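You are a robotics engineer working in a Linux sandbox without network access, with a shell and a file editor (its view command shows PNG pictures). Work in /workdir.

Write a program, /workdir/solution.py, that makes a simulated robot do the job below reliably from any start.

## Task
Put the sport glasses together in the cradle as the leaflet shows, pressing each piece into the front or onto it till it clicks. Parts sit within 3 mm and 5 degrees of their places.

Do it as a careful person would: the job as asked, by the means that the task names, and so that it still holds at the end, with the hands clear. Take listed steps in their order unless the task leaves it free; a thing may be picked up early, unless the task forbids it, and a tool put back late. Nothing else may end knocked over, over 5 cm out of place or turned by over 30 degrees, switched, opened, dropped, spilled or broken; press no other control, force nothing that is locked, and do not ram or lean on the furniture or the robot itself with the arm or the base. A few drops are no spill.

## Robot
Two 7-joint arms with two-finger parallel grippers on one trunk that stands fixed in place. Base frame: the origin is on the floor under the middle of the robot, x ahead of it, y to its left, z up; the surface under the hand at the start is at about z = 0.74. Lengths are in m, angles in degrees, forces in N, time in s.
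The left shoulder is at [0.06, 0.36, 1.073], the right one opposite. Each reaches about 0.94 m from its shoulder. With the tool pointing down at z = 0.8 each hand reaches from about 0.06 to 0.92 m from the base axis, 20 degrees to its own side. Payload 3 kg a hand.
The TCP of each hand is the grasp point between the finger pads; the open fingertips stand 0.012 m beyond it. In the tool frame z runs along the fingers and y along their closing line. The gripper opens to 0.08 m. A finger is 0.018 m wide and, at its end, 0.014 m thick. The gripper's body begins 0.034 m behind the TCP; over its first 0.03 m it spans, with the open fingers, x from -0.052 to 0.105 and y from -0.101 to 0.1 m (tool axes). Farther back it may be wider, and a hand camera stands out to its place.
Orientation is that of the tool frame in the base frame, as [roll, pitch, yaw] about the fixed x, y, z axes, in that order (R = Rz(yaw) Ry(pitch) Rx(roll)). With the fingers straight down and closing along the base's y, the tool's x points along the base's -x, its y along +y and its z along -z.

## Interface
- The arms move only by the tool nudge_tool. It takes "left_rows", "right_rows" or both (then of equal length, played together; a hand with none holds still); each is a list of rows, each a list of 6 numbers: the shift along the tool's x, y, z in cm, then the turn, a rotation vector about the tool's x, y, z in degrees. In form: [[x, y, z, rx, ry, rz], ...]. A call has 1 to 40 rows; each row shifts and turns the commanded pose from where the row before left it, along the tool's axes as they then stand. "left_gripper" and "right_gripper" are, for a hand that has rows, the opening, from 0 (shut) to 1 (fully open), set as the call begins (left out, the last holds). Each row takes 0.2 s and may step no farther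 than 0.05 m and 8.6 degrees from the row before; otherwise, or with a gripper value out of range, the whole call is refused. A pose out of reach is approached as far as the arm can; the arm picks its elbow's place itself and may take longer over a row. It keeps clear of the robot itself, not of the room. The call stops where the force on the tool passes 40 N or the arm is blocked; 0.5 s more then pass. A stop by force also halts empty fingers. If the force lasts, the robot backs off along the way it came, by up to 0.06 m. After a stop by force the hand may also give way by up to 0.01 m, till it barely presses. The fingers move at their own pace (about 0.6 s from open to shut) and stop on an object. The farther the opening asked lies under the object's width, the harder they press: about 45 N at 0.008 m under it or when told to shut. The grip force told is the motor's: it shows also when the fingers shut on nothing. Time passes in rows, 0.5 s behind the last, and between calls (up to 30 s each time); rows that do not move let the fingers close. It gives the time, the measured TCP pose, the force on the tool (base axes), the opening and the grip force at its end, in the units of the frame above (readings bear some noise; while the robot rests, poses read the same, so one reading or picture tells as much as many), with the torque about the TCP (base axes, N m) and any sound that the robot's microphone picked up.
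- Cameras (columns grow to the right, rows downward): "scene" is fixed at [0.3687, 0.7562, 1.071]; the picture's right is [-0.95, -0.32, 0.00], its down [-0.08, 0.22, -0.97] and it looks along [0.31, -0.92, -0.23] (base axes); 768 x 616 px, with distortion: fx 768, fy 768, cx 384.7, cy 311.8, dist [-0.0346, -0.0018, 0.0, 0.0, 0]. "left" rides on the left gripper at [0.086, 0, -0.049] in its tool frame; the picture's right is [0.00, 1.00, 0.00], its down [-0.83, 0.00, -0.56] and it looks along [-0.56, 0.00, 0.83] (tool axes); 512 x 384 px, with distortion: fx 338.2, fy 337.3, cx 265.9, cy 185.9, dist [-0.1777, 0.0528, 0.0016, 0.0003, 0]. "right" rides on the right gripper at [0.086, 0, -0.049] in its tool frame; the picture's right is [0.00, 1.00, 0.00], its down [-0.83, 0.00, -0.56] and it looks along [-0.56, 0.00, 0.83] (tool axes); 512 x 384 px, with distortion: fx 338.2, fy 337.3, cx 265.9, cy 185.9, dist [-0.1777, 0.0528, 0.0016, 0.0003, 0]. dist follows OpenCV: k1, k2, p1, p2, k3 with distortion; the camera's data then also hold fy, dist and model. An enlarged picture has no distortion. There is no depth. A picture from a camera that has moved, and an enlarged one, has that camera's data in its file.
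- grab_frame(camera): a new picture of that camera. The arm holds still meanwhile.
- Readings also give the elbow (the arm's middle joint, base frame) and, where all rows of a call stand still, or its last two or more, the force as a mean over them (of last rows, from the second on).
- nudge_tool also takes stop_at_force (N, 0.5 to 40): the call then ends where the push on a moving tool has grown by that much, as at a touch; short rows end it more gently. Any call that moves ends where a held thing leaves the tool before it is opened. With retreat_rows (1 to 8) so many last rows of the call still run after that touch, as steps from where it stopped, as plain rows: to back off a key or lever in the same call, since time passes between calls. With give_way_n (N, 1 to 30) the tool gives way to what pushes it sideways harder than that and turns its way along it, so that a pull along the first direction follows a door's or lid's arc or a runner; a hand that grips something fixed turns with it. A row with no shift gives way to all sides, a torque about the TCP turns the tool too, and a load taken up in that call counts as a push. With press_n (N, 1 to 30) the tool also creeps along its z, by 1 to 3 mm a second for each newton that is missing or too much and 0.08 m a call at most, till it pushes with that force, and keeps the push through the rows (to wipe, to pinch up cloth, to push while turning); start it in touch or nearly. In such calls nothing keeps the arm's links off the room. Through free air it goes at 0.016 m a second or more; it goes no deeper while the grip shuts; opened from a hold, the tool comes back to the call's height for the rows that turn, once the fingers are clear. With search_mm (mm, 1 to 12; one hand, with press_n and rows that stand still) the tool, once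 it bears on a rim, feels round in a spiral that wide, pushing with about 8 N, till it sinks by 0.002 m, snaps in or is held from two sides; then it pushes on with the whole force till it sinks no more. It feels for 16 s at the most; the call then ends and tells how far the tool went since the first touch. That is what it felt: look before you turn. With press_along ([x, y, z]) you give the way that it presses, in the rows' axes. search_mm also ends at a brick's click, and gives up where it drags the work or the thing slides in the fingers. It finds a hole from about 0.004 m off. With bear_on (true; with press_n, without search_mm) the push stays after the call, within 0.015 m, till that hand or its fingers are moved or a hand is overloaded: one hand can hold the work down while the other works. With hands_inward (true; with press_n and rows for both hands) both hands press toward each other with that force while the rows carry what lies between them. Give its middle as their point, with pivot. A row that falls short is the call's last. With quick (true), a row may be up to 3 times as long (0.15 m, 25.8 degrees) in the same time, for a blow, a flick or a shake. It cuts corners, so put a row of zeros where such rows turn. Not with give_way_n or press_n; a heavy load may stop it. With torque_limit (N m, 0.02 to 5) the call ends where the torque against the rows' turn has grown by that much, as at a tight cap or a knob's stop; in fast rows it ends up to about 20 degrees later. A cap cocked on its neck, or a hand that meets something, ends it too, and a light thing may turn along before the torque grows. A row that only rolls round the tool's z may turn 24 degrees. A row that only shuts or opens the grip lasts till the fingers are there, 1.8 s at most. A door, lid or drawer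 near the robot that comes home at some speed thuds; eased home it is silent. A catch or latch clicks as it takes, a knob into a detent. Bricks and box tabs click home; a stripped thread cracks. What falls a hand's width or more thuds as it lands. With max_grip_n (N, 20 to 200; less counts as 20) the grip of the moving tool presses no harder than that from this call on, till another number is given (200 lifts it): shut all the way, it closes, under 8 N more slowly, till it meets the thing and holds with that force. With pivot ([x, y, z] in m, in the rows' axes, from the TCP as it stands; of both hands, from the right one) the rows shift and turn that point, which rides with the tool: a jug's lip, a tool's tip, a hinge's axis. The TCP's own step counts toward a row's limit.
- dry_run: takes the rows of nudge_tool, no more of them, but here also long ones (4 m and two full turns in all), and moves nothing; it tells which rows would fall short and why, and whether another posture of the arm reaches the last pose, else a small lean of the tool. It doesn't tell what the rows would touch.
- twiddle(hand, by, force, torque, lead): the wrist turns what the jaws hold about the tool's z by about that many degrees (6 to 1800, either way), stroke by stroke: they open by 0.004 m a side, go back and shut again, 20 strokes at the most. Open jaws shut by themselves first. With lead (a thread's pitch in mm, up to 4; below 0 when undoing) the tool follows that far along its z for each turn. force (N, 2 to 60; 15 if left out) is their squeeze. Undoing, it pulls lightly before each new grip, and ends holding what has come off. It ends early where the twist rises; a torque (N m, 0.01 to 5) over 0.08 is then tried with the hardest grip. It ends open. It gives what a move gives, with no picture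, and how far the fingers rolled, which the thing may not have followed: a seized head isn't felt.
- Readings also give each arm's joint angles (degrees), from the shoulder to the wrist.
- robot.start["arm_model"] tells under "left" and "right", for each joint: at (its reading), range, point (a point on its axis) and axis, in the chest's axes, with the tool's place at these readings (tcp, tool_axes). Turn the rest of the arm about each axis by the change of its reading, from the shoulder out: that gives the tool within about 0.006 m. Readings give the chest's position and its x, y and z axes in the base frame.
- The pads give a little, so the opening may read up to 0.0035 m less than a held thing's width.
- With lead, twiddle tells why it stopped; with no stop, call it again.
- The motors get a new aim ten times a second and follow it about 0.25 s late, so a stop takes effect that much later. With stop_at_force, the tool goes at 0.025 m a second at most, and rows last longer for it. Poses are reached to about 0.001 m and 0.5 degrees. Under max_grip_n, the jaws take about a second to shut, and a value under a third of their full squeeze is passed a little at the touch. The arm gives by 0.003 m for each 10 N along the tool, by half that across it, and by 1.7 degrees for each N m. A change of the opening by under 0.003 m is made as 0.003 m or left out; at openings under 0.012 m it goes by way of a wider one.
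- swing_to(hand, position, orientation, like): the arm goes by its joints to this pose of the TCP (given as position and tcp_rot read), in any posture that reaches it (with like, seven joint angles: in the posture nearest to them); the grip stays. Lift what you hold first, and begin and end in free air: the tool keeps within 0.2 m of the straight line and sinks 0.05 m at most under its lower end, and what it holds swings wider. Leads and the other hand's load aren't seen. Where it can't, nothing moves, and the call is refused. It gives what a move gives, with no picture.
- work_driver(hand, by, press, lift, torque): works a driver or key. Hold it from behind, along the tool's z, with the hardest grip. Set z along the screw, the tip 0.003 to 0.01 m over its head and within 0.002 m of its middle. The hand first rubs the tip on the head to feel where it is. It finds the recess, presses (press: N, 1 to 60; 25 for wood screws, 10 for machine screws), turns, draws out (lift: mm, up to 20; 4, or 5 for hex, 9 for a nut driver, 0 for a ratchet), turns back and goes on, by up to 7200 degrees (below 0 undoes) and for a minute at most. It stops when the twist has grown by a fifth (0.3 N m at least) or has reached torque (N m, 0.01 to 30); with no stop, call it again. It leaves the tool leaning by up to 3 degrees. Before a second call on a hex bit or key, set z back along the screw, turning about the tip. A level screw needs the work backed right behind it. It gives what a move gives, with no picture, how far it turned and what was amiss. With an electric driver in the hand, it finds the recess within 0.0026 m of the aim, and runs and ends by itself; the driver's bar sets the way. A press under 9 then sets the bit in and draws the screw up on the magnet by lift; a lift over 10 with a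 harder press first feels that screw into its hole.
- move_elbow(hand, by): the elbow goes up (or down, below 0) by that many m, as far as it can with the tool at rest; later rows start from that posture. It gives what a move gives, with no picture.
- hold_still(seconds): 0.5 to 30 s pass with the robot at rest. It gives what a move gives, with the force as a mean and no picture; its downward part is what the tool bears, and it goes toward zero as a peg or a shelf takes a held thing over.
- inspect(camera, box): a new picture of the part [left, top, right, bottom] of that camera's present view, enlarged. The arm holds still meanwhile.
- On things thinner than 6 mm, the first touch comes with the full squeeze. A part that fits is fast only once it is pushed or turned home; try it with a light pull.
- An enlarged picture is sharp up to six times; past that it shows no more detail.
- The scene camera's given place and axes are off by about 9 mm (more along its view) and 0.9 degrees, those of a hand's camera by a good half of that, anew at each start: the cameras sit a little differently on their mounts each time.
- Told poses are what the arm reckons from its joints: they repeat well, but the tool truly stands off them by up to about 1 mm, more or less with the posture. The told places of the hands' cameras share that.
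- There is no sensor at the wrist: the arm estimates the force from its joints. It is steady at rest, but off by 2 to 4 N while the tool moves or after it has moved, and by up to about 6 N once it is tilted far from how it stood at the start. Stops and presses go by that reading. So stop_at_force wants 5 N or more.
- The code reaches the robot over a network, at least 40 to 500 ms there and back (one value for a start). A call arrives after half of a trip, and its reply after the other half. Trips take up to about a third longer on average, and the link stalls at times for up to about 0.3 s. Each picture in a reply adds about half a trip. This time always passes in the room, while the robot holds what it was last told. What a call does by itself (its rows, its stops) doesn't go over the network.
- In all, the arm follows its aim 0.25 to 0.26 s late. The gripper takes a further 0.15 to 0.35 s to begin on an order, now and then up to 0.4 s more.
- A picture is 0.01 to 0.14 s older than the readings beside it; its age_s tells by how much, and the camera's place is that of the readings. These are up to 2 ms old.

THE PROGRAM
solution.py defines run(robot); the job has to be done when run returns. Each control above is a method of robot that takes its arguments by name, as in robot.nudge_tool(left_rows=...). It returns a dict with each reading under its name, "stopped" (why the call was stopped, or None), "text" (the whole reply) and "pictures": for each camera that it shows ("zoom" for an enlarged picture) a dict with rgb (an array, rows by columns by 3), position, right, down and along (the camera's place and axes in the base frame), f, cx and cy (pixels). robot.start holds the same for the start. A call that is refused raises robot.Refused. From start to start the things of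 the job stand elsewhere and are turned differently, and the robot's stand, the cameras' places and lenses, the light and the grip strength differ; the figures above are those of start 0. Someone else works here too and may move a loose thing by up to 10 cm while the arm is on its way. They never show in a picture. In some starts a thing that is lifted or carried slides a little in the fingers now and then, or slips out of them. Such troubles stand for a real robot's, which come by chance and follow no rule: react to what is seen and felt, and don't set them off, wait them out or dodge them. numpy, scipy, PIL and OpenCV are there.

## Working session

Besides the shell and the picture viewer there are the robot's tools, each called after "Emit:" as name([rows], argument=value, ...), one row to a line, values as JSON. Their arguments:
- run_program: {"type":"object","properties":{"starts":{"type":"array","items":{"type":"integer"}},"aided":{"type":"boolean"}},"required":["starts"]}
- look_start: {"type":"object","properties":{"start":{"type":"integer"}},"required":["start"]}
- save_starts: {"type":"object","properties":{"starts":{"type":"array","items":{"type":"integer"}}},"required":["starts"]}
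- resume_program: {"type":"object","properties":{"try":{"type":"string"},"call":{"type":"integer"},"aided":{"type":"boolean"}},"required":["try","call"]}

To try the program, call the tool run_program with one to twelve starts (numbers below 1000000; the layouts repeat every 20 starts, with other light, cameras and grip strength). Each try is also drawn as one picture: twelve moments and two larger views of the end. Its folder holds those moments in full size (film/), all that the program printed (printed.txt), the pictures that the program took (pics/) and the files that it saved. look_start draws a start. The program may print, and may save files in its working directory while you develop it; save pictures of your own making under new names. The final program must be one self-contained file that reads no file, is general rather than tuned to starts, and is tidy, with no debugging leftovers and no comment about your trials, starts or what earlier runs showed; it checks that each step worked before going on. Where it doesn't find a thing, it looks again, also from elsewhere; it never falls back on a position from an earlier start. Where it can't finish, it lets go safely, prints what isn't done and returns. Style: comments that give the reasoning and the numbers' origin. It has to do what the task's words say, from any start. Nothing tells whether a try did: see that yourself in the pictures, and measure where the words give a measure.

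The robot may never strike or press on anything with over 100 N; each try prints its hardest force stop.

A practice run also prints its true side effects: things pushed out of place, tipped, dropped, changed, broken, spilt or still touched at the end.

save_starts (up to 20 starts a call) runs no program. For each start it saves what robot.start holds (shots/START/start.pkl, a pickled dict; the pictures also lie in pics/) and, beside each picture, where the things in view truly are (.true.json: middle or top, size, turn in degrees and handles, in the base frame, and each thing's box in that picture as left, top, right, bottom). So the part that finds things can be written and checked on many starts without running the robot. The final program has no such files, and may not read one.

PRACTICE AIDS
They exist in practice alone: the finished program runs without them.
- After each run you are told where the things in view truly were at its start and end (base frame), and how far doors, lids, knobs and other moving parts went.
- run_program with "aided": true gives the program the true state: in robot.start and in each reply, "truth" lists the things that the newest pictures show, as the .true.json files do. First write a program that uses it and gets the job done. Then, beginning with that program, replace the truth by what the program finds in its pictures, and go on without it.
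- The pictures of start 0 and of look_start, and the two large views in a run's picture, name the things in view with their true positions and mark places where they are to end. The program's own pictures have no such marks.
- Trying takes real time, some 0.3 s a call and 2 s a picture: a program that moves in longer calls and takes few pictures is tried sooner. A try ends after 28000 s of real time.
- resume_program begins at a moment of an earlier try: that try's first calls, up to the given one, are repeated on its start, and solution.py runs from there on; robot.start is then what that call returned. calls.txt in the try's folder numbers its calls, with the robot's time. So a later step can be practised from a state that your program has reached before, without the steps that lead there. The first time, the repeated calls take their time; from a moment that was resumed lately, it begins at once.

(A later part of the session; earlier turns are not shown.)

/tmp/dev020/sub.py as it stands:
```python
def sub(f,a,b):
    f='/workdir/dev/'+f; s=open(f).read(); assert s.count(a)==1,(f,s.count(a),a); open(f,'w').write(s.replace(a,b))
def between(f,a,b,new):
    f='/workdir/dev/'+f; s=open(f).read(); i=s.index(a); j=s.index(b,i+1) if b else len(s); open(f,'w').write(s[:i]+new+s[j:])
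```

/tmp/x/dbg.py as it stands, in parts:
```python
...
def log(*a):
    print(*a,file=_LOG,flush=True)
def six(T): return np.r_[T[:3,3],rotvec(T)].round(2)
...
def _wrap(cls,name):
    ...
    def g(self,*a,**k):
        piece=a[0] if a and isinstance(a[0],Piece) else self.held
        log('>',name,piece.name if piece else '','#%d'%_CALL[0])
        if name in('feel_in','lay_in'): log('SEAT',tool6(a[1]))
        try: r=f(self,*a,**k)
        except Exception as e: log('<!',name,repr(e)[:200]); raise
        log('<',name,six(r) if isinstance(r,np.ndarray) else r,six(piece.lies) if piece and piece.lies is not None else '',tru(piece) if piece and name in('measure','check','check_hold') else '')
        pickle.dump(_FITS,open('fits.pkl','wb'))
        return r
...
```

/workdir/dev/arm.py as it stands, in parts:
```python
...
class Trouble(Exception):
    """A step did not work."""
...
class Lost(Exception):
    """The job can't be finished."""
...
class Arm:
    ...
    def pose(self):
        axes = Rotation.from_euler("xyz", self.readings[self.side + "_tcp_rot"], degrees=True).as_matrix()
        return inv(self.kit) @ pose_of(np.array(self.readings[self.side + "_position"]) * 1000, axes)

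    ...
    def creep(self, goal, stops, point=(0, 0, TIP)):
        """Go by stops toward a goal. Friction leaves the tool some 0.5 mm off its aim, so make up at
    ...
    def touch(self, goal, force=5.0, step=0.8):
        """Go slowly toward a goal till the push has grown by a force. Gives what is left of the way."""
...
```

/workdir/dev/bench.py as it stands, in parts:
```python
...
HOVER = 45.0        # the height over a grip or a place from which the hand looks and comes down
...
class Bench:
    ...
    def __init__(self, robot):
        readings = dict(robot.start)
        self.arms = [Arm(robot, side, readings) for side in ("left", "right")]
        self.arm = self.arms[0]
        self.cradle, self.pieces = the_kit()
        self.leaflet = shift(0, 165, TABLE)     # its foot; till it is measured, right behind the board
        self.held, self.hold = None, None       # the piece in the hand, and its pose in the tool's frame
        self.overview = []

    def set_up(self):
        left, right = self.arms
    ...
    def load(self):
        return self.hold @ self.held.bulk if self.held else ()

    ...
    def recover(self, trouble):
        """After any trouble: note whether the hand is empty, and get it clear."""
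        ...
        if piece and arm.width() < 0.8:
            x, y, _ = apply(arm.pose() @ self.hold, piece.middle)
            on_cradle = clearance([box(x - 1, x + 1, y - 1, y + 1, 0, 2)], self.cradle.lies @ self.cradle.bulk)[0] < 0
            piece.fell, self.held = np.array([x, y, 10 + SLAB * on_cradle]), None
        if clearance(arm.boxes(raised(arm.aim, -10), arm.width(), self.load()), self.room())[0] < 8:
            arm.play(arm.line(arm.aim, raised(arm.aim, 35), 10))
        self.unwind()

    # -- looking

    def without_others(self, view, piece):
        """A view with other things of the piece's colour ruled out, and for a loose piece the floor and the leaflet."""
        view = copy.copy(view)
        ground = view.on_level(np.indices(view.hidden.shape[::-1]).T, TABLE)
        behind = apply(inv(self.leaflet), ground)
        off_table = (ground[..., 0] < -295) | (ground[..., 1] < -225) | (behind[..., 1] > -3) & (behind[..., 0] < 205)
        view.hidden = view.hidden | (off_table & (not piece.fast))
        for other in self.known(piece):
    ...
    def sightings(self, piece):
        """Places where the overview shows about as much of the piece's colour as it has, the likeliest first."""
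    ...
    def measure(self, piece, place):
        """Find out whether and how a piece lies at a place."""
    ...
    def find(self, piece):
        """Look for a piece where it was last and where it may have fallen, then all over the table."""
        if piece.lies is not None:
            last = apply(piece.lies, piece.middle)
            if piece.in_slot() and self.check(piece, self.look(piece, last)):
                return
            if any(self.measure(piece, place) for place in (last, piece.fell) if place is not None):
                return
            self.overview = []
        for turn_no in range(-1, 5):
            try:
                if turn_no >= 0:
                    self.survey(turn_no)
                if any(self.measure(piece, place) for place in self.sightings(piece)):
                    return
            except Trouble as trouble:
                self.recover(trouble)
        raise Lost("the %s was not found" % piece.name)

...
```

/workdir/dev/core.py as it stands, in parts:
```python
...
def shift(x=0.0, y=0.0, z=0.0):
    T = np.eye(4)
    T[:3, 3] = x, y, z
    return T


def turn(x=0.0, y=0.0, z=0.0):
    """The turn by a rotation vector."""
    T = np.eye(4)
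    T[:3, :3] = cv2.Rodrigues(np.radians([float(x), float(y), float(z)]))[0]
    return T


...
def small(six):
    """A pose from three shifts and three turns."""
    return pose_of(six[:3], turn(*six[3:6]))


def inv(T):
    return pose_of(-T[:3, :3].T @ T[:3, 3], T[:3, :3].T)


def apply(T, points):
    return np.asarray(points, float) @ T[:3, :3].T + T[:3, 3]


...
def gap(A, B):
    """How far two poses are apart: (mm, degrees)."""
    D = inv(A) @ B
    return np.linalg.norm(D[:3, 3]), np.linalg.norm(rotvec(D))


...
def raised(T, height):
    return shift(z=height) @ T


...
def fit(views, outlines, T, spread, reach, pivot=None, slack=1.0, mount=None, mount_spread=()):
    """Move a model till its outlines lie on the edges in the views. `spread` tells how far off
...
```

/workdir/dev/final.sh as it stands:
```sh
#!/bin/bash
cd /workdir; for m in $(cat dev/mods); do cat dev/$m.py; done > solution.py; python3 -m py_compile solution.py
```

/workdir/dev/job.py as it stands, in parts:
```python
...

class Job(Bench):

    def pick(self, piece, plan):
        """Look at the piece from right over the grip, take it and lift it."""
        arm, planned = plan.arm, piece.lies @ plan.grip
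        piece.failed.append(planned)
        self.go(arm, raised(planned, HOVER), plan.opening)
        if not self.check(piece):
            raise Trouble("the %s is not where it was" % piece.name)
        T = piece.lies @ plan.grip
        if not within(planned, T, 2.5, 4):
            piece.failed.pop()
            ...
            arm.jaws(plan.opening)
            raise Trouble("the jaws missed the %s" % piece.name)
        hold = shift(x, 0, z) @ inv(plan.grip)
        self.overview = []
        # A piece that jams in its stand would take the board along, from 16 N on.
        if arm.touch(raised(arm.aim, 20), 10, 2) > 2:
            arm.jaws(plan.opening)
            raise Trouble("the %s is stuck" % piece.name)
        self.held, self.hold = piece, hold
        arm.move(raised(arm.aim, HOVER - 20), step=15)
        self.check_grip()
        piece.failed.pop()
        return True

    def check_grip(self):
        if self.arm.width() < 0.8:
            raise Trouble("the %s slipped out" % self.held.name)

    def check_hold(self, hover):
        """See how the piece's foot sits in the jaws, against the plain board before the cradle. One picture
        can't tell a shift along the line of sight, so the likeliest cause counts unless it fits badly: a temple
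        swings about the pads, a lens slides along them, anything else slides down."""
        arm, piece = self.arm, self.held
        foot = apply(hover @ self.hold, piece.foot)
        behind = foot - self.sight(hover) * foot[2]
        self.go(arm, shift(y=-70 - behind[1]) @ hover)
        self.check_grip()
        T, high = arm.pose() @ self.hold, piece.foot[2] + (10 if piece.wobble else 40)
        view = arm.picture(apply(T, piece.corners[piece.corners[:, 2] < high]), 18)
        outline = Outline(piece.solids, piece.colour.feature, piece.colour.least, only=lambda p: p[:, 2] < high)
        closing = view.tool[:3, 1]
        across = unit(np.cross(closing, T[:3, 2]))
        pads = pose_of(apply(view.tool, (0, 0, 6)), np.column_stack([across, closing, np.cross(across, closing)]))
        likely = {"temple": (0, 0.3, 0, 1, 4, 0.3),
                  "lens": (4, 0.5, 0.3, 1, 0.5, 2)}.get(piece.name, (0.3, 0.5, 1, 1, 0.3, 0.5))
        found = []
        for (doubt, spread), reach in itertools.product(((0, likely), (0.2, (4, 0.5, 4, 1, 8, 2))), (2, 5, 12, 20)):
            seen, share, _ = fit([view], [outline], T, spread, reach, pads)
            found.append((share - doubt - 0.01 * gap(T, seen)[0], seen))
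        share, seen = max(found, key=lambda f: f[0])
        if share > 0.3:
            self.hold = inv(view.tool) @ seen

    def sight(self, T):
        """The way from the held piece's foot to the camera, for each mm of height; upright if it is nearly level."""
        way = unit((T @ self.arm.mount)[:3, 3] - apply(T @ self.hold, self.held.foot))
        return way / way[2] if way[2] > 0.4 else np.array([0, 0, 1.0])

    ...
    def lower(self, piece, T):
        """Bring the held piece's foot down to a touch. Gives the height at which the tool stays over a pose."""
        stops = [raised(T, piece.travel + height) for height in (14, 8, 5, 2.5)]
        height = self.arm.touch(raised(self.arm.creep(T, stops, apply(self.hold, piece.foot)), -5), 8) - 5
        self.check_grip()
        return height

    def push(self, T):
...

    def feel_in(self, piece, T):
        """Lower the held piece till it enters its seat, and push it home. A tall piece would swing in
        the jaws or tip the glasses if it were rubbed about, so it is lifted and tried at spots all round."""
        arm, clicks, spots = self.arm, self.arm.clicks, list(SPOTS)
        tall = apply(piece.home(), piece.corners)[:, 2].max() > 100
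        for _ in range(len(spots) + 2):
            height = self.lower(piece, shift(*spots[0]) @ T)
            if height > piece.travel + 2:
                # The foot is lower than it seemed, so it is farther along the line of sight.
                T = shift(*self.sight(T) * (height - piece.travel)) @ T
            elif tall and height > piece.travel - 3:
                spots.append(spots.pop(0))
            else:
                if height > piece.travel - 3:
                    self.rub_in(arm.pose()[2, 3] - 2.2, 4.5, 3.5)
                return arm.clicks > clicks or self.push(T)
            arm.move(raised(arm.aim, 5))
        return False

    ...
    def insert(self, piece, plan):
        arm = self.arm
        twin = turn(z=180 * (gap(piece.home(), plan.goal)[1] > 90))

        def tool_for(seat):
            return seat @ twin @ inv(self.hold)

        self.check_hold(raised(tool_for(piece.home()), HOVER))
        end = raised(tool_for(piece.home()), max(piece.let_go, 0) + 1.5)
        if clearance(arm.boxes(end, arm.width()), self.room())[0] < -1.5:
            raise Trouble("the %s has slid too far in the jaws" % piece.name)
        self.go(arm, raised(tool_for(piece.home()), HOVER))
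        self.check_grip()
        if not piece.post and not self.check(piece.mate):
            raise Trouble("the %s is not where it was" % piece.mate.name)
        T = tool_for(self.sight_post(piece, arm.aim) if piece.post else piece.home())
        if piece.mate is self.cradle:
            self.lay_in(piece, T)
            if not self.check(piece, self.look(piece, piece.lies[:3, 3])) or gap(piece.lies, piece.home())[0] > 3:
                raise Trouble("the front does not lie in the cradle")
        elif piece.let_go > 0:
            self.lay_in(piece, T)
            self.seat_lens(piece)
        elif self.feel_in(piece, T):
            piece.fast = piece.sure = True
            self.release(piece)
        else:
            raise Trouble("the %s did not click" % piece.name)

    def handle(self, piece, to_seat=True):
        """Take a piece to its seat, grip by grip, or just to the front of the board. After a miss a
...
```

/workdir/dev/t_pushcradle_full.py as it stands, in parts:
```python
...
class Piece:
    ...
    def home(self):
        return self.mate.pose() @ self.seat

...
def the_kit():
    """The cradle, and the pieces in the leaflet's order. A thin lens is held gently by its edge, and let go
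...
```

```bash
cd /workdir/dev; python3 - <<'EOF'
from sub import *
sub('job.py','''

class Job(Bench):
''','''# How far off a held piece may be for each way of moving in the jaws: across them, along their closing line and
# along the piece's own z, then about these axes.
SINKS, SWINGS, SKIDS = (0.3, 0.5, 1, 1, 0.3, 0.5), (0, 0.3, 0, 1, 4, 0.3), (4, 0.5, 0.3, 1, 0.5, 2)
ANYHOW = (4, 0.5, 4, 1, 8, 2)


class Job(Bench):
''')
sub('job.py','''        swings about the pads, a lens slides along them, anything else slides down."""
''','''        swings about the pads, a lens skids along them, anything else sinks. After a miss another cause has its turn."""
''')
between('job.py','''        likely = {"temple"''','''        share, seen = max(found''','''        causes = {"temple": (SWINGS, SINKS), "lens": (SKIDS,), "side shield": (SINKS, SWINGS)}.get(piece.name, (SINKS,))
        starts = [(0.2, ANYHOW, 0)]
        for cause in causes:
            doubt = 0.1 * (cause is not causes[self.misses % len(causes)])
            starts += [(doubt + 0.04 * (by != 0), cause, by) for by in (range(-6, 13, 3) if cause is SINKS else [0])]
        found = []
        for doubt, spread, by in starts:
            for reach in (2, 4) if by else (2, 5, 12, 20):
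                seen, share, _ = fit([view], [outline], T @ shift(z=-by), spread, reach, pads)
                found.append((share - doubt - 0.01 * gap(T, seen)[0], seen))
''')
sub('job.py','''        self.held, self.hold = piece, hold
''','''        self.held, self.hold, self.first_hold, self.misses = piece, hold, hold, 0
''')
sub('bench.py','''        self.overview = []

    def set_up''','''        self.first_hold, self.misses = None, 0  # that pose as it was gripped, and how often it has missed its seat
        self.overview = []

    def set_up''')
sub('job.py','''        self.check_hold(raised(tool_for(piece.home()), HOVER))
''','''        self.hold = self.first_hold
        self.check_hold(raised(tool_for(piece.home()), HOVER))
''')
sub('job.py','''        else:
            raise Trouble("the %s did not click" % piece.name)
''','''        else:
            self.misses += 1
            raise Trouble("the %s did not click" % piece.name)
''')
sub('job.py','''        height = self.arm.touch(raised(self.arm.creep(T, stops, apply(self.hold, piece.foot)), -5), 8) - 5
        self.check_grip()
        return height
''','''        self.arm.touch(raised(self.arm.creep(T, stops, apply(self.hold, piece.foot)), -5), 8)
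        self.check_grip()
        return self.arm.pose()[2, 3] - T[2, 3]
''')
between('bench.py','''            try:
                if turn_no >= 0:''','''        raise Lost("the %s was not found" % piece.name)''','''            if turn_no >= 0:
                self.attempt(self.survey, turn_no)
            if any(self.attempt(self.measure, piece, place) for place in self.sightings(piece)):
                return
''')
sub('bench.py','''            if any(self.measure(piece, place) for place in (last, piece.fell) if place is not None):''','''            if any(self.attempt(self.measure, piece, place) for place in (last, piece.fell) if place is not None):''')
sub('bench.py','''    # -- looking
''','''    def attempt(self, step, *arguments):
        """What a step gives, or None if it ran into trouble."""
        try:
            return step(*arguments)
        except Trouble as trouble:
            return self.recover(trouble)

    # -- looking
''')
EOF
cat > hold_replay.py <<'EOF'
# replays logged check_hold pictures through the present code, also with a false belief (piece thought s mm higher)
from off import *
import re
P=the_kit()[1]; out={}
runs=sorted(glob.glob('/workdir/runs/022_*')+glob.glob('/workdir/runs/032_*')+['/workdir/runs/020_start0','/workdir/runs/020_start4'])[int(sys.argv[1])::2]
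class A: pass
for r in runs:
    F=pickle.load(open(r+'/fits.pkl','rb')); L=open(r+'/log.txt').read().split('\n')
    for i,l in enumerate(L):
        if not(l.startswith('> check_hold') and L[i-2].startswith('< pick')): continue
        m=next(re.search(r"\['p(\d+)'\] \[(.*?)\]",x) for x in L[i:i+30] if 'fit check_hold' in x); v=load(r,int(m.group(1))); T=small(np.array(m.group(2).split(),float))
        C=[f for f in F if f[0][-1]==v.name]; p=P[C[0][2]]; old=max(enumerate(C),key=lambda e:e[1][4]-.2*(e[0]>3)-.01*gap(T,e[1][3])[0])[1][3]
        for s in (0,4,7.5) if p.name[0] in 'ste' else (0,3.5) if p.name[0] in 'nbf' else (0,):
            J=Job.__new__(Job); J.arm=A(); J.arm.pose=lambda:v.tool; J.arm.picture=lambda*a:v; J.arm.mount=inv(v.tool)@v.pose; J.go=J.check_grip=lambda*a:None
            J.held=p; J.misses=0; J.hold=inv(v.tool)@raised(T,s); J.check_hold(v.tool); d=(v.tool@J.hold-old)[:3,3]
            out.setdefault((p.name,s),[]).append(np.linalg.norm(d))
            if s==0 and np.linalg.norm(d)>.5: print(r[14:],v.name,p.name,'new',(v.tool@J.hold-T)[:3,3].round(1),'old',(old-T)[:3,3].round(1))
pickle.dump(out,open('/tmp/hr%s.pkl'%sys.argv[1],'wb'))
EOF
(OMP_NUM_THREADS=1 timeout 550 python3 hold_replay.py 0 > /tmp/h0.txt 2>&1 &); OMP_NUM_THREADS=1 timeout 550 python3 hold_replay.py 1 | tail; sleep 15; tail /tmp/h0.txt; cat > /tmp/hs.py <<'EOF'
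import pickle,numpy as np
a,b=(pickle.load(open('/tmp/hr%d.pkl'%k,'rb')) for k in(0,1))
print('; '.join('%s %s: %d/%d'%(*k,(np.array(a[k]+b[k])<1.5).sum(),len(a[k]+b[k])) for k in a))
EOF
python3 /tmp/hs.py
```

```text
022_start16 p0681 side shield new [ 0.6 -0.   2.5] old [ 0.7 -0.  -0.4]
022_start19 p0238 lens new [-1.7  0.3 -0.3] old [-0.1  0.1 -0.2]
032_start111 p0655 side shield new [-0.4  0.   3.2] old [-0.3 -0.4 -0.4]
022_start17 p0473 brow pad new [ 0.2  0.1 -1.4] old [-0.   0.  -0.7]
032_start217 p0738 side shield new [ 0.3 -0.2 -7.7] old [ 0.1 -5.1 -3.9]
front 0: 20/20; front 3.5: 20/20; lens 0: 38/39; nose pad 0: 38/38; nose pad 3.5: 35/38; brow pad 0: 38/38; brow pad 3.5: 38/38; side shield 0: 34/37; side shield 4: 32/37; side shield 7.5: 33/37; temple 0: 36/36; temple 4: 0/36; temple 7.5: 0/36; ear grip 0: 38/38; ear grip 4: 36/38; ear grip 7.5: 35/38
```

```bash
cd /workdir/dev; python3 - <<'EOF'
from sub import *
between('job.py','''        """See how the piece's foot sits in the jaws''','''        arm, piece = self.arm, self.held
        foot =''','''        """See how the piece's foot sits in the jaws, against the plain board before the cradle. One picture
        can't tell a shift along the line of sight, so the likeliest cause counts unless it fits badly: a temple
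        swings about the pads, a lens skids along them, anything else sinks. After a miss another cause has its
        turn. Gives the way to move the tool for each mm that the foot turns out lower."""
''')
between('job.py','''        starts = [(0.2, ANYHOW, 0)]''','''    def sight(self, T):''','''        starts = [(0.2, ANYHOW, 0)]
        depths = range(-6 if self.misses else 0, 13, 3)     # only a push on the rim can have raised it
        for cause in causes:
            doubt = 0.1 * (cause is not causes[self.misses % len(causes)])
            starts += [(doubt + 0.04 * (by != 0), cause, by) for by in (depths if cause is SINKS else [0])]
        found = [(0.3, T, SINKS)]
        for doubt, cause, by in starts:
            for reach in (2, 4) if by else (2, 5, 12, 20):
                seen, share, _ = fit([view], [outline], T @ shift(z=-by), cause, reach, pads)
                found.append((share - doubt - 0.01 * gap(T, seen)[0], seen, cause))
        _, seen, cause = max(found, key=lambda f: f[0])
        self.hold = inv(view.tool) @ seen
        return np.array([0, 0, 1.0]) if cause is SINKS else self.sight(view.tool)

''')
sub('job.py','''    def feel_in(self, piece, T):''','''    def feel_in(self, piece, T, upward):''')
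sub('job.py','''                # The foot is lower than it seemed, so it is farther along the line of sight.
                T = shift(*self.sight(T) * (height - piece.travel)) @ T
''','''                T = shift(*upward * (height - piece.travel)) @ T      # the foot is lower than it seemed
''')
sub('job.py','''        self.check_hold(raised(tool_for''','''        upward = self.check_hold(raised(tool_for''')
sub('job.py','''self.feel_in(piece, T):''','''self.feel_in(piece, T, upward):''')
sub('dbg.py','''six(r) if isinstance(r,np.ndarray) else r''','''six(r) if isinstance(r,np.ndarray) and r.ndim==2 else r''')
EOF
cat > t_slide.py <<'EOF'


_rng=np.random.default_rng(int(time.time()*1000)%100000)
_pick0=Job.pick
def _pick(self,piece,plan):
    s={'side shield':_rng.uniform(4,10),'temple':_rng.uniform(3,8),'front':_rng.uniform(2,4)}.get(piece.name,0)
    ok=_pick0(self,piece,plan._replace(grip=shift(z=s)@plan.grip))
    if ok and piece.hole and plan.goal[2,3]>18 and abs(plan.goal[1,3])<50: s=_rng.uniform(3,8) if piece.post else _rng.uniform(2,4)
    if ok and s: self.hold=self.first_hold=self.hold@shift(z=s); log('SLID %s %.1f'%(piece.name,s))
    return ok
Job.pick=_pick
EOF
./build.sh; OMP_NUM_THREADS=1 timeout 300 python3 smoke.py 2 | tail -2; ./build.sh t_slide
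```

```text
Trying again: the brow pad did not click
calls 741 real 43 llnnbbssttee
```

Emit:
run_program(starts=[217,112,109,106,103,216], aided=true)

```text
start 217: the program ran to its end; ended at 1481 s after 923 calls; force stops 0; side effects: none; picture: runs/033_start217/film.png
truly, at the start (base frame, m): frame front middle [0.765, 0.248, 0.767], turned -84.0 degrees; left mirror lens middle [0.653, 0.207, 0.764], turned -84.0 degrees; nose pad middle [0.456, 0.186, 0.744], turned -2.0 degrees; brow pad middle [0.642, -0.195, 0.753], turned -15.0 degrees; side shield middle [0.721, -0.159, 0.772], turned -84.0 degrees; left sport temple middle [0.799, -0.145, 0.816], turned -84.0 degrees; ear grip middle [0.535, -0.057, 0.753], turned -129.0 degrees; right mirror lens middle [0.644, 0.291, 0.764], turned -84.0 degrees; nose pad middle [0.553, -0.029, 0.753], turned 27.0 degrees; brow pad middle [0.764, 0.072, 0.753], turned 106.0 degrees; side shield middle [0.712, -0.073, 0.772], turned -84.0 degrees; right sport temple middle [0.791, -0.071, 0.816], turned -84.0 degrees; ear grip middle [0.475, 0.156, 0.752], turned -174.0 degrees; nose rest middle [0.675, 0.442, 0.776], turned -84.0 degrees; nose rest middle [0.735, 0.448, 0.776], turned -84.0 degrees; left temple of the red display sunglasses middle [0.67, 0.566, 0.783], turned to 88.1 degrees (shut 88.0, open 0.0)
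truly, at the end (base frame, m): frame front middle [0.689, 0.067, 0.769], turned -84.0 degrees; left mirror lens middle [0.69, 0.03, 0.766], turned -84.0 degrees; nose pad middle [0.685, 0.056, 0.774], turned 96.0 degrees; brow pad middle [0.709, 0.103, 0.774], turned -84.0 degrees; side shield middle [0.689, -0.004, 0.789], turned -84.0 degrees; left sport temple middle [0.71, 0.002, 0.833], turned -84.0 degrees; ear grip middle [0.706, 0.005, 0.889], turned -83.0 degrees; right mirror lens middle [0.682, 0.104, 0.766], turned -84.0 degrees; nose pad middle [0.683, 0.078, 0.774], turned 96.0 degrees; brow pad middle [0.715, 0.036, 0.774], turned -84.0 degrees; side shield middle [0.674, 0.137, 0.789], turned -84.0 degrees; right sport temple middle [0.696, 0.136, 0.833], turned -85.0 degrees; ear grip middle [0.693, 0.132, 0.889], turned 96.0 degrees
truly, parts that move: left temple of the red display sunglasses turns from 88 (shut) to 0 (open) degrees: 88.1 at the start, 88.1 to 88.1 on the way, 88.1 at the end; brown mailer left inner wall turns from 90 (shut) to 0 (open) degrees: 0 at the start, 0 to 0 on the way, 0 at the end; brown mailer left wall top turns from 90 (shut) to 0 (open) degrees: 0 at the start, 0 to 0 on the way, 0 at the end; brown mailer left outer wall turns from 90 (shut) to 0 (open) degrees: -0 at the start, -0 to -0 on the way, -0 at the end; brown mailer left back ear turns from 90 (shut) to 0 (open) degrees: 0 at the start, 0 to 0 on the way, 0 at the end; brown mailer left lid wing turns from 90 (shut) to 0 (open) degrees: 0 at the start, 0 to 0 on the way, 0 at the end
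calls 923 real 2085 llnnbbssttee

start 112: the program ran to its end; ended at 1600 s after 944 calls; force stops 0; side effects: none; picture: runs/033_start112/film.png
truly, at the start (base frame, m): frame front middle [0.713, 0.247, 0.767], turned -89.0 degrees; left mirror lens middle [0.597, 0.216, 0.764], turned -89.0 degrees; nose pad middle [0.636, 0.258, 0.753], turned -26.0 degrees; brow pad middle [0.602, -0.105, 0.753], turned 153.0 degrees; side shield middle [0.633, -0.154, 0.772], turned -89.0 degrees; left sport temple middle [0.712, -0.147, 0.816], turned -89.0 degrees; ear grip middle [0.625, -0.185, 0.753], turned -35.0 degrees; right mirror lens middle [0.596, 0.3, 0.764], turned -89.0 degrees; nose pad middle [0.478, 0.264, 0.753], turned 31.0 degrees; brow pad middle [0.489, 0.144, 0.753], turned 165.0 degrees; side shield middle [0.631, -0.068, 0.772], turned -89.0 degrees; right sport temple middle [0.711, -0.073, 0.816], turned -89.0 degrees; ear grip middle [0.718, 0.099, 0.753], turned -82.0 degrees; brown mailer left inner wall middle [0.561, -0.248, 0.741], turned to 0.0 degrees (shut 90.0, open 0.0); brown mailer left wall top middle [0.561, -0.283, 0.741], turned to 0.0 degrees (shut 90.0, open 0.0); brown mailer left outer wall middle [0.562, -0.317, 0.741], turned to -0.0 degrees (shut 90.0, open 0.0)
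truly, at the end (base frame, m): frame front middle [0.621, 0.073, 0.769], turned -88.0 degrees; left mirror lens middle [0.619, 0.035, 0.766], turned -88.0 degrees; nose pad middle [0.616, 0.062, 0.774], turned -88.0 degrees; brow pad middle [0.645, 0.039, 0.774], turned -88.0 degrees; side shield middle [0.615, 0.002, 0.789], turned -88.0 degrees; left sport temple middle [0.637, 0.006, 0.833], turned -88.0 degrees; ear grip middle [0.63, 0.137, 0.889], turned 92.0 degrees; right mirror lens middle [0.617, 0.11, 0.766], turned -88.0 degrees; nose pad middle [0.616, 0.084, 0.774], turned 92.0 degrees; brow pad middle [0.643, 0.107, 0.774], turned -88.0 degrees; side shield middle [0.612, 0.143, 0.789], turned -88.0 degrees; right sport temple middle [0.634, 0.141, 0.833], turned -88.0 degrees; ear grip middle [0.633, 0.009, 0.889], turned -88.0 degrees
truly, parts that move: brown mailer left inner wall turns from 90 (shut) to 0 (open) degrees: 0 at the start, 0 to 0 on the way, 0 at the end; brown mailer left wall top turns from 90 (shut) to 0 (open) degrees: 0 at the start, 0 to 0 on the way, 0 at the end; brown mailer left outer wall turns from 90 (shut) to 0 (open) degrees: -0 at the start, -0 to -0 on the way, -0 at the end; brown mailer left back ear turns from 90 (shut) to 0 (open) degrees: 0 at the start, 0 to 0 on the way, 0 at the end; brown mailer left lid wing turns from 90 (shut) to 0 (open) degrees: 0 at the start, 0 to 0 on the way, 0 at the end
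calls 944 real 2155 llnnbbssttee

start 109: the program ran to its end; ended at 2033 s after 1014 calls; force stops 0; side effects: none; picture: runs/033_start109/film.png
truly, at the start (base frame, m): frame front middle [0.69, 0.118, 0.767], turned -94.0 degrees; left mirror lens middle [0.572, 0.098, 0.764], turned -94.0 degrees; nose pad middle [0.427, 0.058, 0.753], turned -5.0 degrees; brow pad middle [0.572, -0.242, 0.753], turned -172.0 degrees; side shield middle [0.572, -0.274, 0.772], turned -94.0 degrees; left sport temple middle [0.652, -0.275, 0.816], turned -94.0 degrees; ear grip middle [0.468, 0.053, 0.753], turned -75.0 degrees; right mirror lens middle [0.578, 0.182, 0.764], turned -94.0 degrees; nose pad middle [0.646, -0.019, 0.753], turned 13.0 degrees; brow pad middle [0.456, -0.241, 0.753], turned 28.0 degrees; side shield middle [0.579, -0.188, 0.772], turned -94.0 degrees; right sport temple middle [0.658, -0.2, 0.816], turned -94.0 degrees; ear grip middle [0.592, -0.352, 0.746], turned 54.0 degrees; brown mailer left front ear middle [0.423, -0.42, 0.741], turned to -0.0 degrees (shut 90.0, open 0.0); brown mailer left inner wall middle [0.531, -0.373, 0.741], turned to 0.0 degrees (shut 90.0, open 0.0); brown mailer left wall top middle [0.521, -0.405, 0.741], turned to 0.0 degrees (shut 90.0, open 0.0)
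truly, at the end (base frame, m): frame front middle [0.581, -0.046, 0.769], turned -95.0 degrees; left mirror lens middle [0.575, -0.083, 0.766], turned -95.0 degrees; nose pad middle [0.577, -0.035, 0.774], turned -95.0 degrees; brow pad middle [0.601, -0.082, 0.774], turned -96.0 degrees; side shield middle [0.567, -0.116, 0.789], turned -95.0 degrees; left sport temple middle [0.589, -0.115, 0.833], turned -95.0 degrees; ear grip middle [0.586, -0.111, 0.889], turned -95.0 degrees; right mirror lens middle [0.582, -0.009, 0.766], turned -95.0 degrees; nose pad middle [0.575, -0.057, 0.774], turned 85.0 degrees; brow pad middle [0.607, -0.014, 0.774], turned -95.0 degrees; side shield middle [0.58, 0.025, 0.789], turned -95.0 degrees; right sport temple middle [0.602, 0.02, 0.833], turned -95.0 degrees; ear grip middle [0.597, 0.016, 0.889], turned 86.0 degrees
truly, parts that move: brown mailer left front ear turns from 90 (shut) to 0 (open) degrees: -0 at the start, -0 to -0 on the way, -0 at the end; brown mailer left inner wall turns from 90 (shut) to 0 (open) degrees: 0 at the start, 0 to 0 on the way, 0 at the end; brown mailer left wall top turns from 90 (shut) to 0 (open) degrees: 0 at the start, 0 to 0 on the way, 0 at the end; brown mailer left lid wing turns from 90 (shut) to 0 (open) degrees: 0 at the start, 0 to 0 on the way, 0 at the end; brown mailer left outer wall turns from 90 (shut) to 0 (open) degrees: -0 at the start, -0 to -0 on the way, -0 at the end; brown mailer left back ear turns from 90 (shut) to 0 (open) degrees: 0 at the start, 0 to 0 on the way, 0 at the end
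calls 1014 real 2550 llnnbbssttee

start 106: the program ran to its end; ended at 1513 s after 908 calls; force stops 0; side effects: none; picture: runs/033_start106/film.png
truly, at the start (base frame, m): frame front middle [0.723, 0.263, 0.767], turned -91.0 degrees; left mirror lens middle [0.606, 0.236, 0.764], turned -91.0 degrees; nose pad middle [0.436, 0.211, 0.753], turned -3.0 degrees; brow pad middle [0.431, -0.175, 0.751], turned -49.0 degrees; side shield middle [0.627, -0.135, 0.772], turned -91.0 degrees; left sport temple middle [0.707, -0.132, 0.816], turned -91.0 degrees; ear grip middle [0.662, -0.128, 0.753], turned 71.0 degrees; right mirror lens middle [0.608, 0.321, 0.764], turned -91.0 degrees; nose pad middle [0.703, 0.095, 0.753], turned -33.0 degrees; brow pad middle [0.504, -0.162, 0.753], turned -172.0 degrees; side shield middle [0.629, -0.049, 0.772], turned -91.0 degrees; right sport temple middle [0.709, -0.057, 0.816], turned -91.0 degrees; ear grip middle [0.46, -0.018, 0.753], turned -74.0 degrees; brown mailer left wall top middle [0.551, -0.261, 0.741], turned to 0.0 degrees (shut 90.0, open 0.0); brown mailer left back ear middle [0.639, -0.306, 0.741], turned to 0.0 degrees (shut 90.0, open 0.0); brown mailer left inner wall middle [0.552, -0.226, 0.741], turned to 0.0 degrees (shut 90.0, open 0.0)
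truly, at the end (base frame, m): frame front middle [0.626, 0.092, 0.769], turned -91.0 degrees; left mirror lens middle [0.623, 0.055, 0.766], turned -91.0 degrees; nose pad middle [0.622, 0.103, 0.774], turned -91.0 degrees; brow pad middle [0.649, 0.058, 0.774], turned -91.0 degrees; side shield middle [0.618, 0.022, 0.789], turned -92.0 degrees; left sport temple middle [0.64, 0.024, 0.833], turned -91.0 degrees; ear grip middle [0.638, 0.156, 0.889], turned 89.0 degrees; right mirror lens middle [0.624, 0.13, 0.766], turned -91.0 degrees; nose pad middle [0.621, 0.081, 0.774], turned -92.0 degrees; brow pad middle [0.651, 0.126, 0.774], turned -91.0 degrees; side shield middle [0.621, 0.163, 0.789], turned -91.0 degrees; right sport temple middle [0.642, 0.16, 0.833], turned -91.0 degrees; ear grip middle [0.636, 0.028, 0.889], turned -91.0 degrees
truly, parts that move: brown mailer left wall top turns from 90 (shut) to 0 (open) degrees: 0 at the start, 0 to 0 on the way, 0 at the end; brown mailer left back ear turns from 90 (shut) to 0 (open) degrees: 0 at the start, 0 to 0 on the way, 0 at the end; brown mailer left inner wall turns from 90 (shut) to 0 (open) degrees: 0 at the start, 0 to 0 on the way, 0 at the end; brown mailer left outer wall turns from 90 (shut) to 0 (open) degrees: -0 at the start, -0 to -0 on the way, -0 at the end; brown mailer left front ear turns from 90 (shut) to 0 (open) degrees: -0 at the start, -0 to -0 on the way, -0 at the end; brown mailer left lid wing turns from 90 (shut) to 0 (open) degrees: 0 at the start, 0 to 0 on the way, 0 at the end
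calls 908 real 2126 llnnbbssttee

start 103: the program ran to its end; ended at 1524 s after 948 calls; force stops 0; side effects: none; picture: runs/033_start103/film.png
truly, at the start (base frame, m): frame front middle [0.691, 0.15, 0.767], turned -93.0 degrees; left mirror lens middle [0.573, 0.127, 0.764], turned -93.0 degrees; nose pad middle [0.502, -0.067, 0.753], turned -35.0 degrees; brow pad middle [0.462, -0.011, 0.753], turned -68.0 degrees; side shield middle [0.581, -0.245, 0.772], turned -93.0 degrees; left sport temple middle [0.661, -0.244, 0.816], turned -93.0 degrees; ear grip middle [0.405, -0.098, 0.753], turned -53.0 degrees; right mirror lens middle [0.578, 0.212, 0.764], turned -93.0 degrees; nose pad middle [0.639, 0.255, 0.744], turned -121.0 degrees; brow pad middle [0.696, -0.118, 0.753], turned -64.0 degrees; side shield middle [0.586, -0.159, 0.772], turned -93.0 degrees; right sport temple middle [0.665, -0.169, 0.816], turned -93.0 degrees; ear grip middle [0.639, -0.333, 0.744], turned 71.0 degrees; brown mailer left back ear middle [0.587, -0.416, 0.741], turned to 0.0 degrees (shut 90.0, open 0.0); brown mailer left outer wall middle [0.498, -0.402, 0.741], turned to -0.0 degrees (shut 90.0, open 0.0); brown mailer left wall top middle [0.5, -0.367, 0.741], turned to 0.0 degrees (shut 90.0, open 0.0)
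truly, at the end (base frame, m): frame front middle [0.587, -0.017, 0.769], turned -93.0 degrees; left mirror lens middle [0.582, -0.054, 0.766], turned -93.0 degrees; nose pad middle [0.581, -0.028, 0.774], turned 87.0 degrees; brow pad middle [0.612, 0.016, 0.774], turned -94.0 degrees; side shield middle [0.575, -0.087, 0.789], turned -94.0 degrees; left sport temple middle [0.597, -0.085, 0.833], turned -93.0 degrees; ear grip middle [0.594, -0.081, 0.889], turned -93.0 degrees; right mirror lens middle [0.586, 0.02, 0.766], turned -94.0 degrees; nose pad middle [0.583, -0.006, 0.774], turned 86.0 degrees; brow pad middle [0.608, -0.052, 0.774], turned -94.0 degrees; side shield middle [0.584, 0.054, 0.789], turned -93.0 degrees; right sport temple middle [0.605, 0.05, 0.833], turned -93.0 degrees; ear grip middle [0.601, 0.046, 0.889], turned 87.0 degrees
truly, parts that move: brown mailer left back ear turns from 90 (shut) to 0 (open) degrees: 0 at the start, 0 to 0 on the way, 0 at the end; brown mailer left outer wall turns from 90 (shut) to 0 (open) degrees: -0 at the start, -0 to -0 on the way, -0 at the end; brown mailer left wall top turns from 90 (shut) to 0 (open) degrees: 0 at the start, 0 to 0 on the way, 0 at the end; brown mailer left inner wall turns from 90 (shut) to 0 (open) degrees: 0 at the start, 0 to 0 on the way, 0 at the end; left temple of the red display sunglasses turns from 88 (shut) to 0 (open) degrees: 88.1 at the start, 88.1 to 88.1 on the way, 88.1 at the end; brown mailer left lid wing turns from 90 (shut) to 0 (open) degrees: 0 at the start, 0 to 0 on the way, 0 at the end
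calls 948 real 2068 llnnbbssttee

start 216: the program ran to its end; ended at 1608 s after 893 calls; force stops 0; side effects: none; picture: runs/033_start216/film.png
truly, at the start (base frame, m): frame front middle [0.799, 0.218, 0.767], turned -94.0 degrees; left mirror lens middle [0.681, 0.196, 0.764], turned -94.0 degrees; nose pad middle [0.553, -0.002, 0.753], turned 8.0 degrees; brow pad middle [0.485, 0.006, 0.752], turned -6.0 degrees; side shield middle [0.685, -0.176, 0.772], turned -94.0 degrees; left sport temple middle [0.765, -0.175, 0.816], turned -94.0 degrees; ear grip middle [0.603, 0.141, 0.753], turned -66.0 degrees; right mirror lens middle [0.687, 0.281, 0.764], turned -94.0 degrees; nose pad middle [0.488, 0.25, 0.744], turned 27.0 degrees; brow pad middle [0.534, -0.266, 0.747], turned 102.0 degrees; side shield middle [0.691, -0.09, 0.772], turned -94.0 degrees; right sport temple middle [0.77, -0.101, 0.816], turned -94.0 degrees; ear grip middle [0.762, 0.042, 0.753], turned -95.0 degrees; brown mailer left inner wall middle [0.574, -0.28, 0.741], turned to 0.0 degrees (shut 90.0, open 0.0); brown mailer left wall top middle [0.574, -0.314, 0.741], turned to 0.0 degrees (shut 90.0, open 0.0); brown mailer left front ear middle [0.485, -0.358, 0.741], turned to -0.0 degrees (shut 90.0, open 0.0)
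truly, at the end (base frame, m): frame front middle [0.687, 0.048, 0.772], turned -90.0 degrees; left mirror lens middle [0.684, 0.011, 0.771], turned -90.0 degrees; nose pad middle [0.683, 0.059, 0.776], turned 90.0 degrees; brow pad middle [0.711, 0.014, 0.778], turned -90.0 degrees; side shield middle [0.686, -0.176, 0.772], turned -94.0 degrees; left sport temple middle [0.766, -0.175, 0.816], turned -94.0 degrees; ear grip middle [0.604, 0.14, 0.753], turned -72.0 degrees; right mirror lens middle [0.685, 0.085, 0.768], turned -90.0 degrees; nose pad middle [0.682, 0.037, 0.777], turned -90.0 degrees; brow pad middle [0.711, 0.082, 0.775], turned 91.0 degrees; side shield middle [0.681, -0.091, 0.769], turned -93.0 degrees; right sport temple middle [0.771, -0.102, 0.816], turned -94.0 degrees; ear grip middle [0.762, 0.041, 0.753], turned -103.0 degrees
truly, parts that move: brown mailer left inner wall turns from 90 (shut) to 0 (open) degrees: 0 at the start, 0 to 0 on the way, 0 at the end; brown mailer left wall top turns from 90 (shut) to 0 (open) degrees: 0 at the start, 0 to 0 on the way, -0 at the end; brown mailer left front ear turns from 90 (shut) to 0 (open) degrees: -0 at the start, -0 to -0 on the way, -0 at the end; brown mailer left outer wall turns from 90 (shut) to 0 (open) degrees: -0 at the start, -0 to -0 on the way, 0 at the end
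Trying again: the side shield did not click
Trying again: the side shield did not click
Trying again: the side shield did not click
Trying again: the side shield did not click
Trying again: the side shield did not click
Trying again: the side shield did not click
Trying again: the side shield did not click
Trying again: the side shield did not click
Trying again: the side shield did not click
Trying again: the side shield did not click
Trying again: the side shield did not click
Trying again: the side shield did not click
Trying again: the side shield did not click
Trying again: the side shield did not click
Giving up: the side shield could not be fitted. Not done: side shield, side shield, temple, temple, ear grip, ear grip.
calls 893 real 2195 llnnbb------
```

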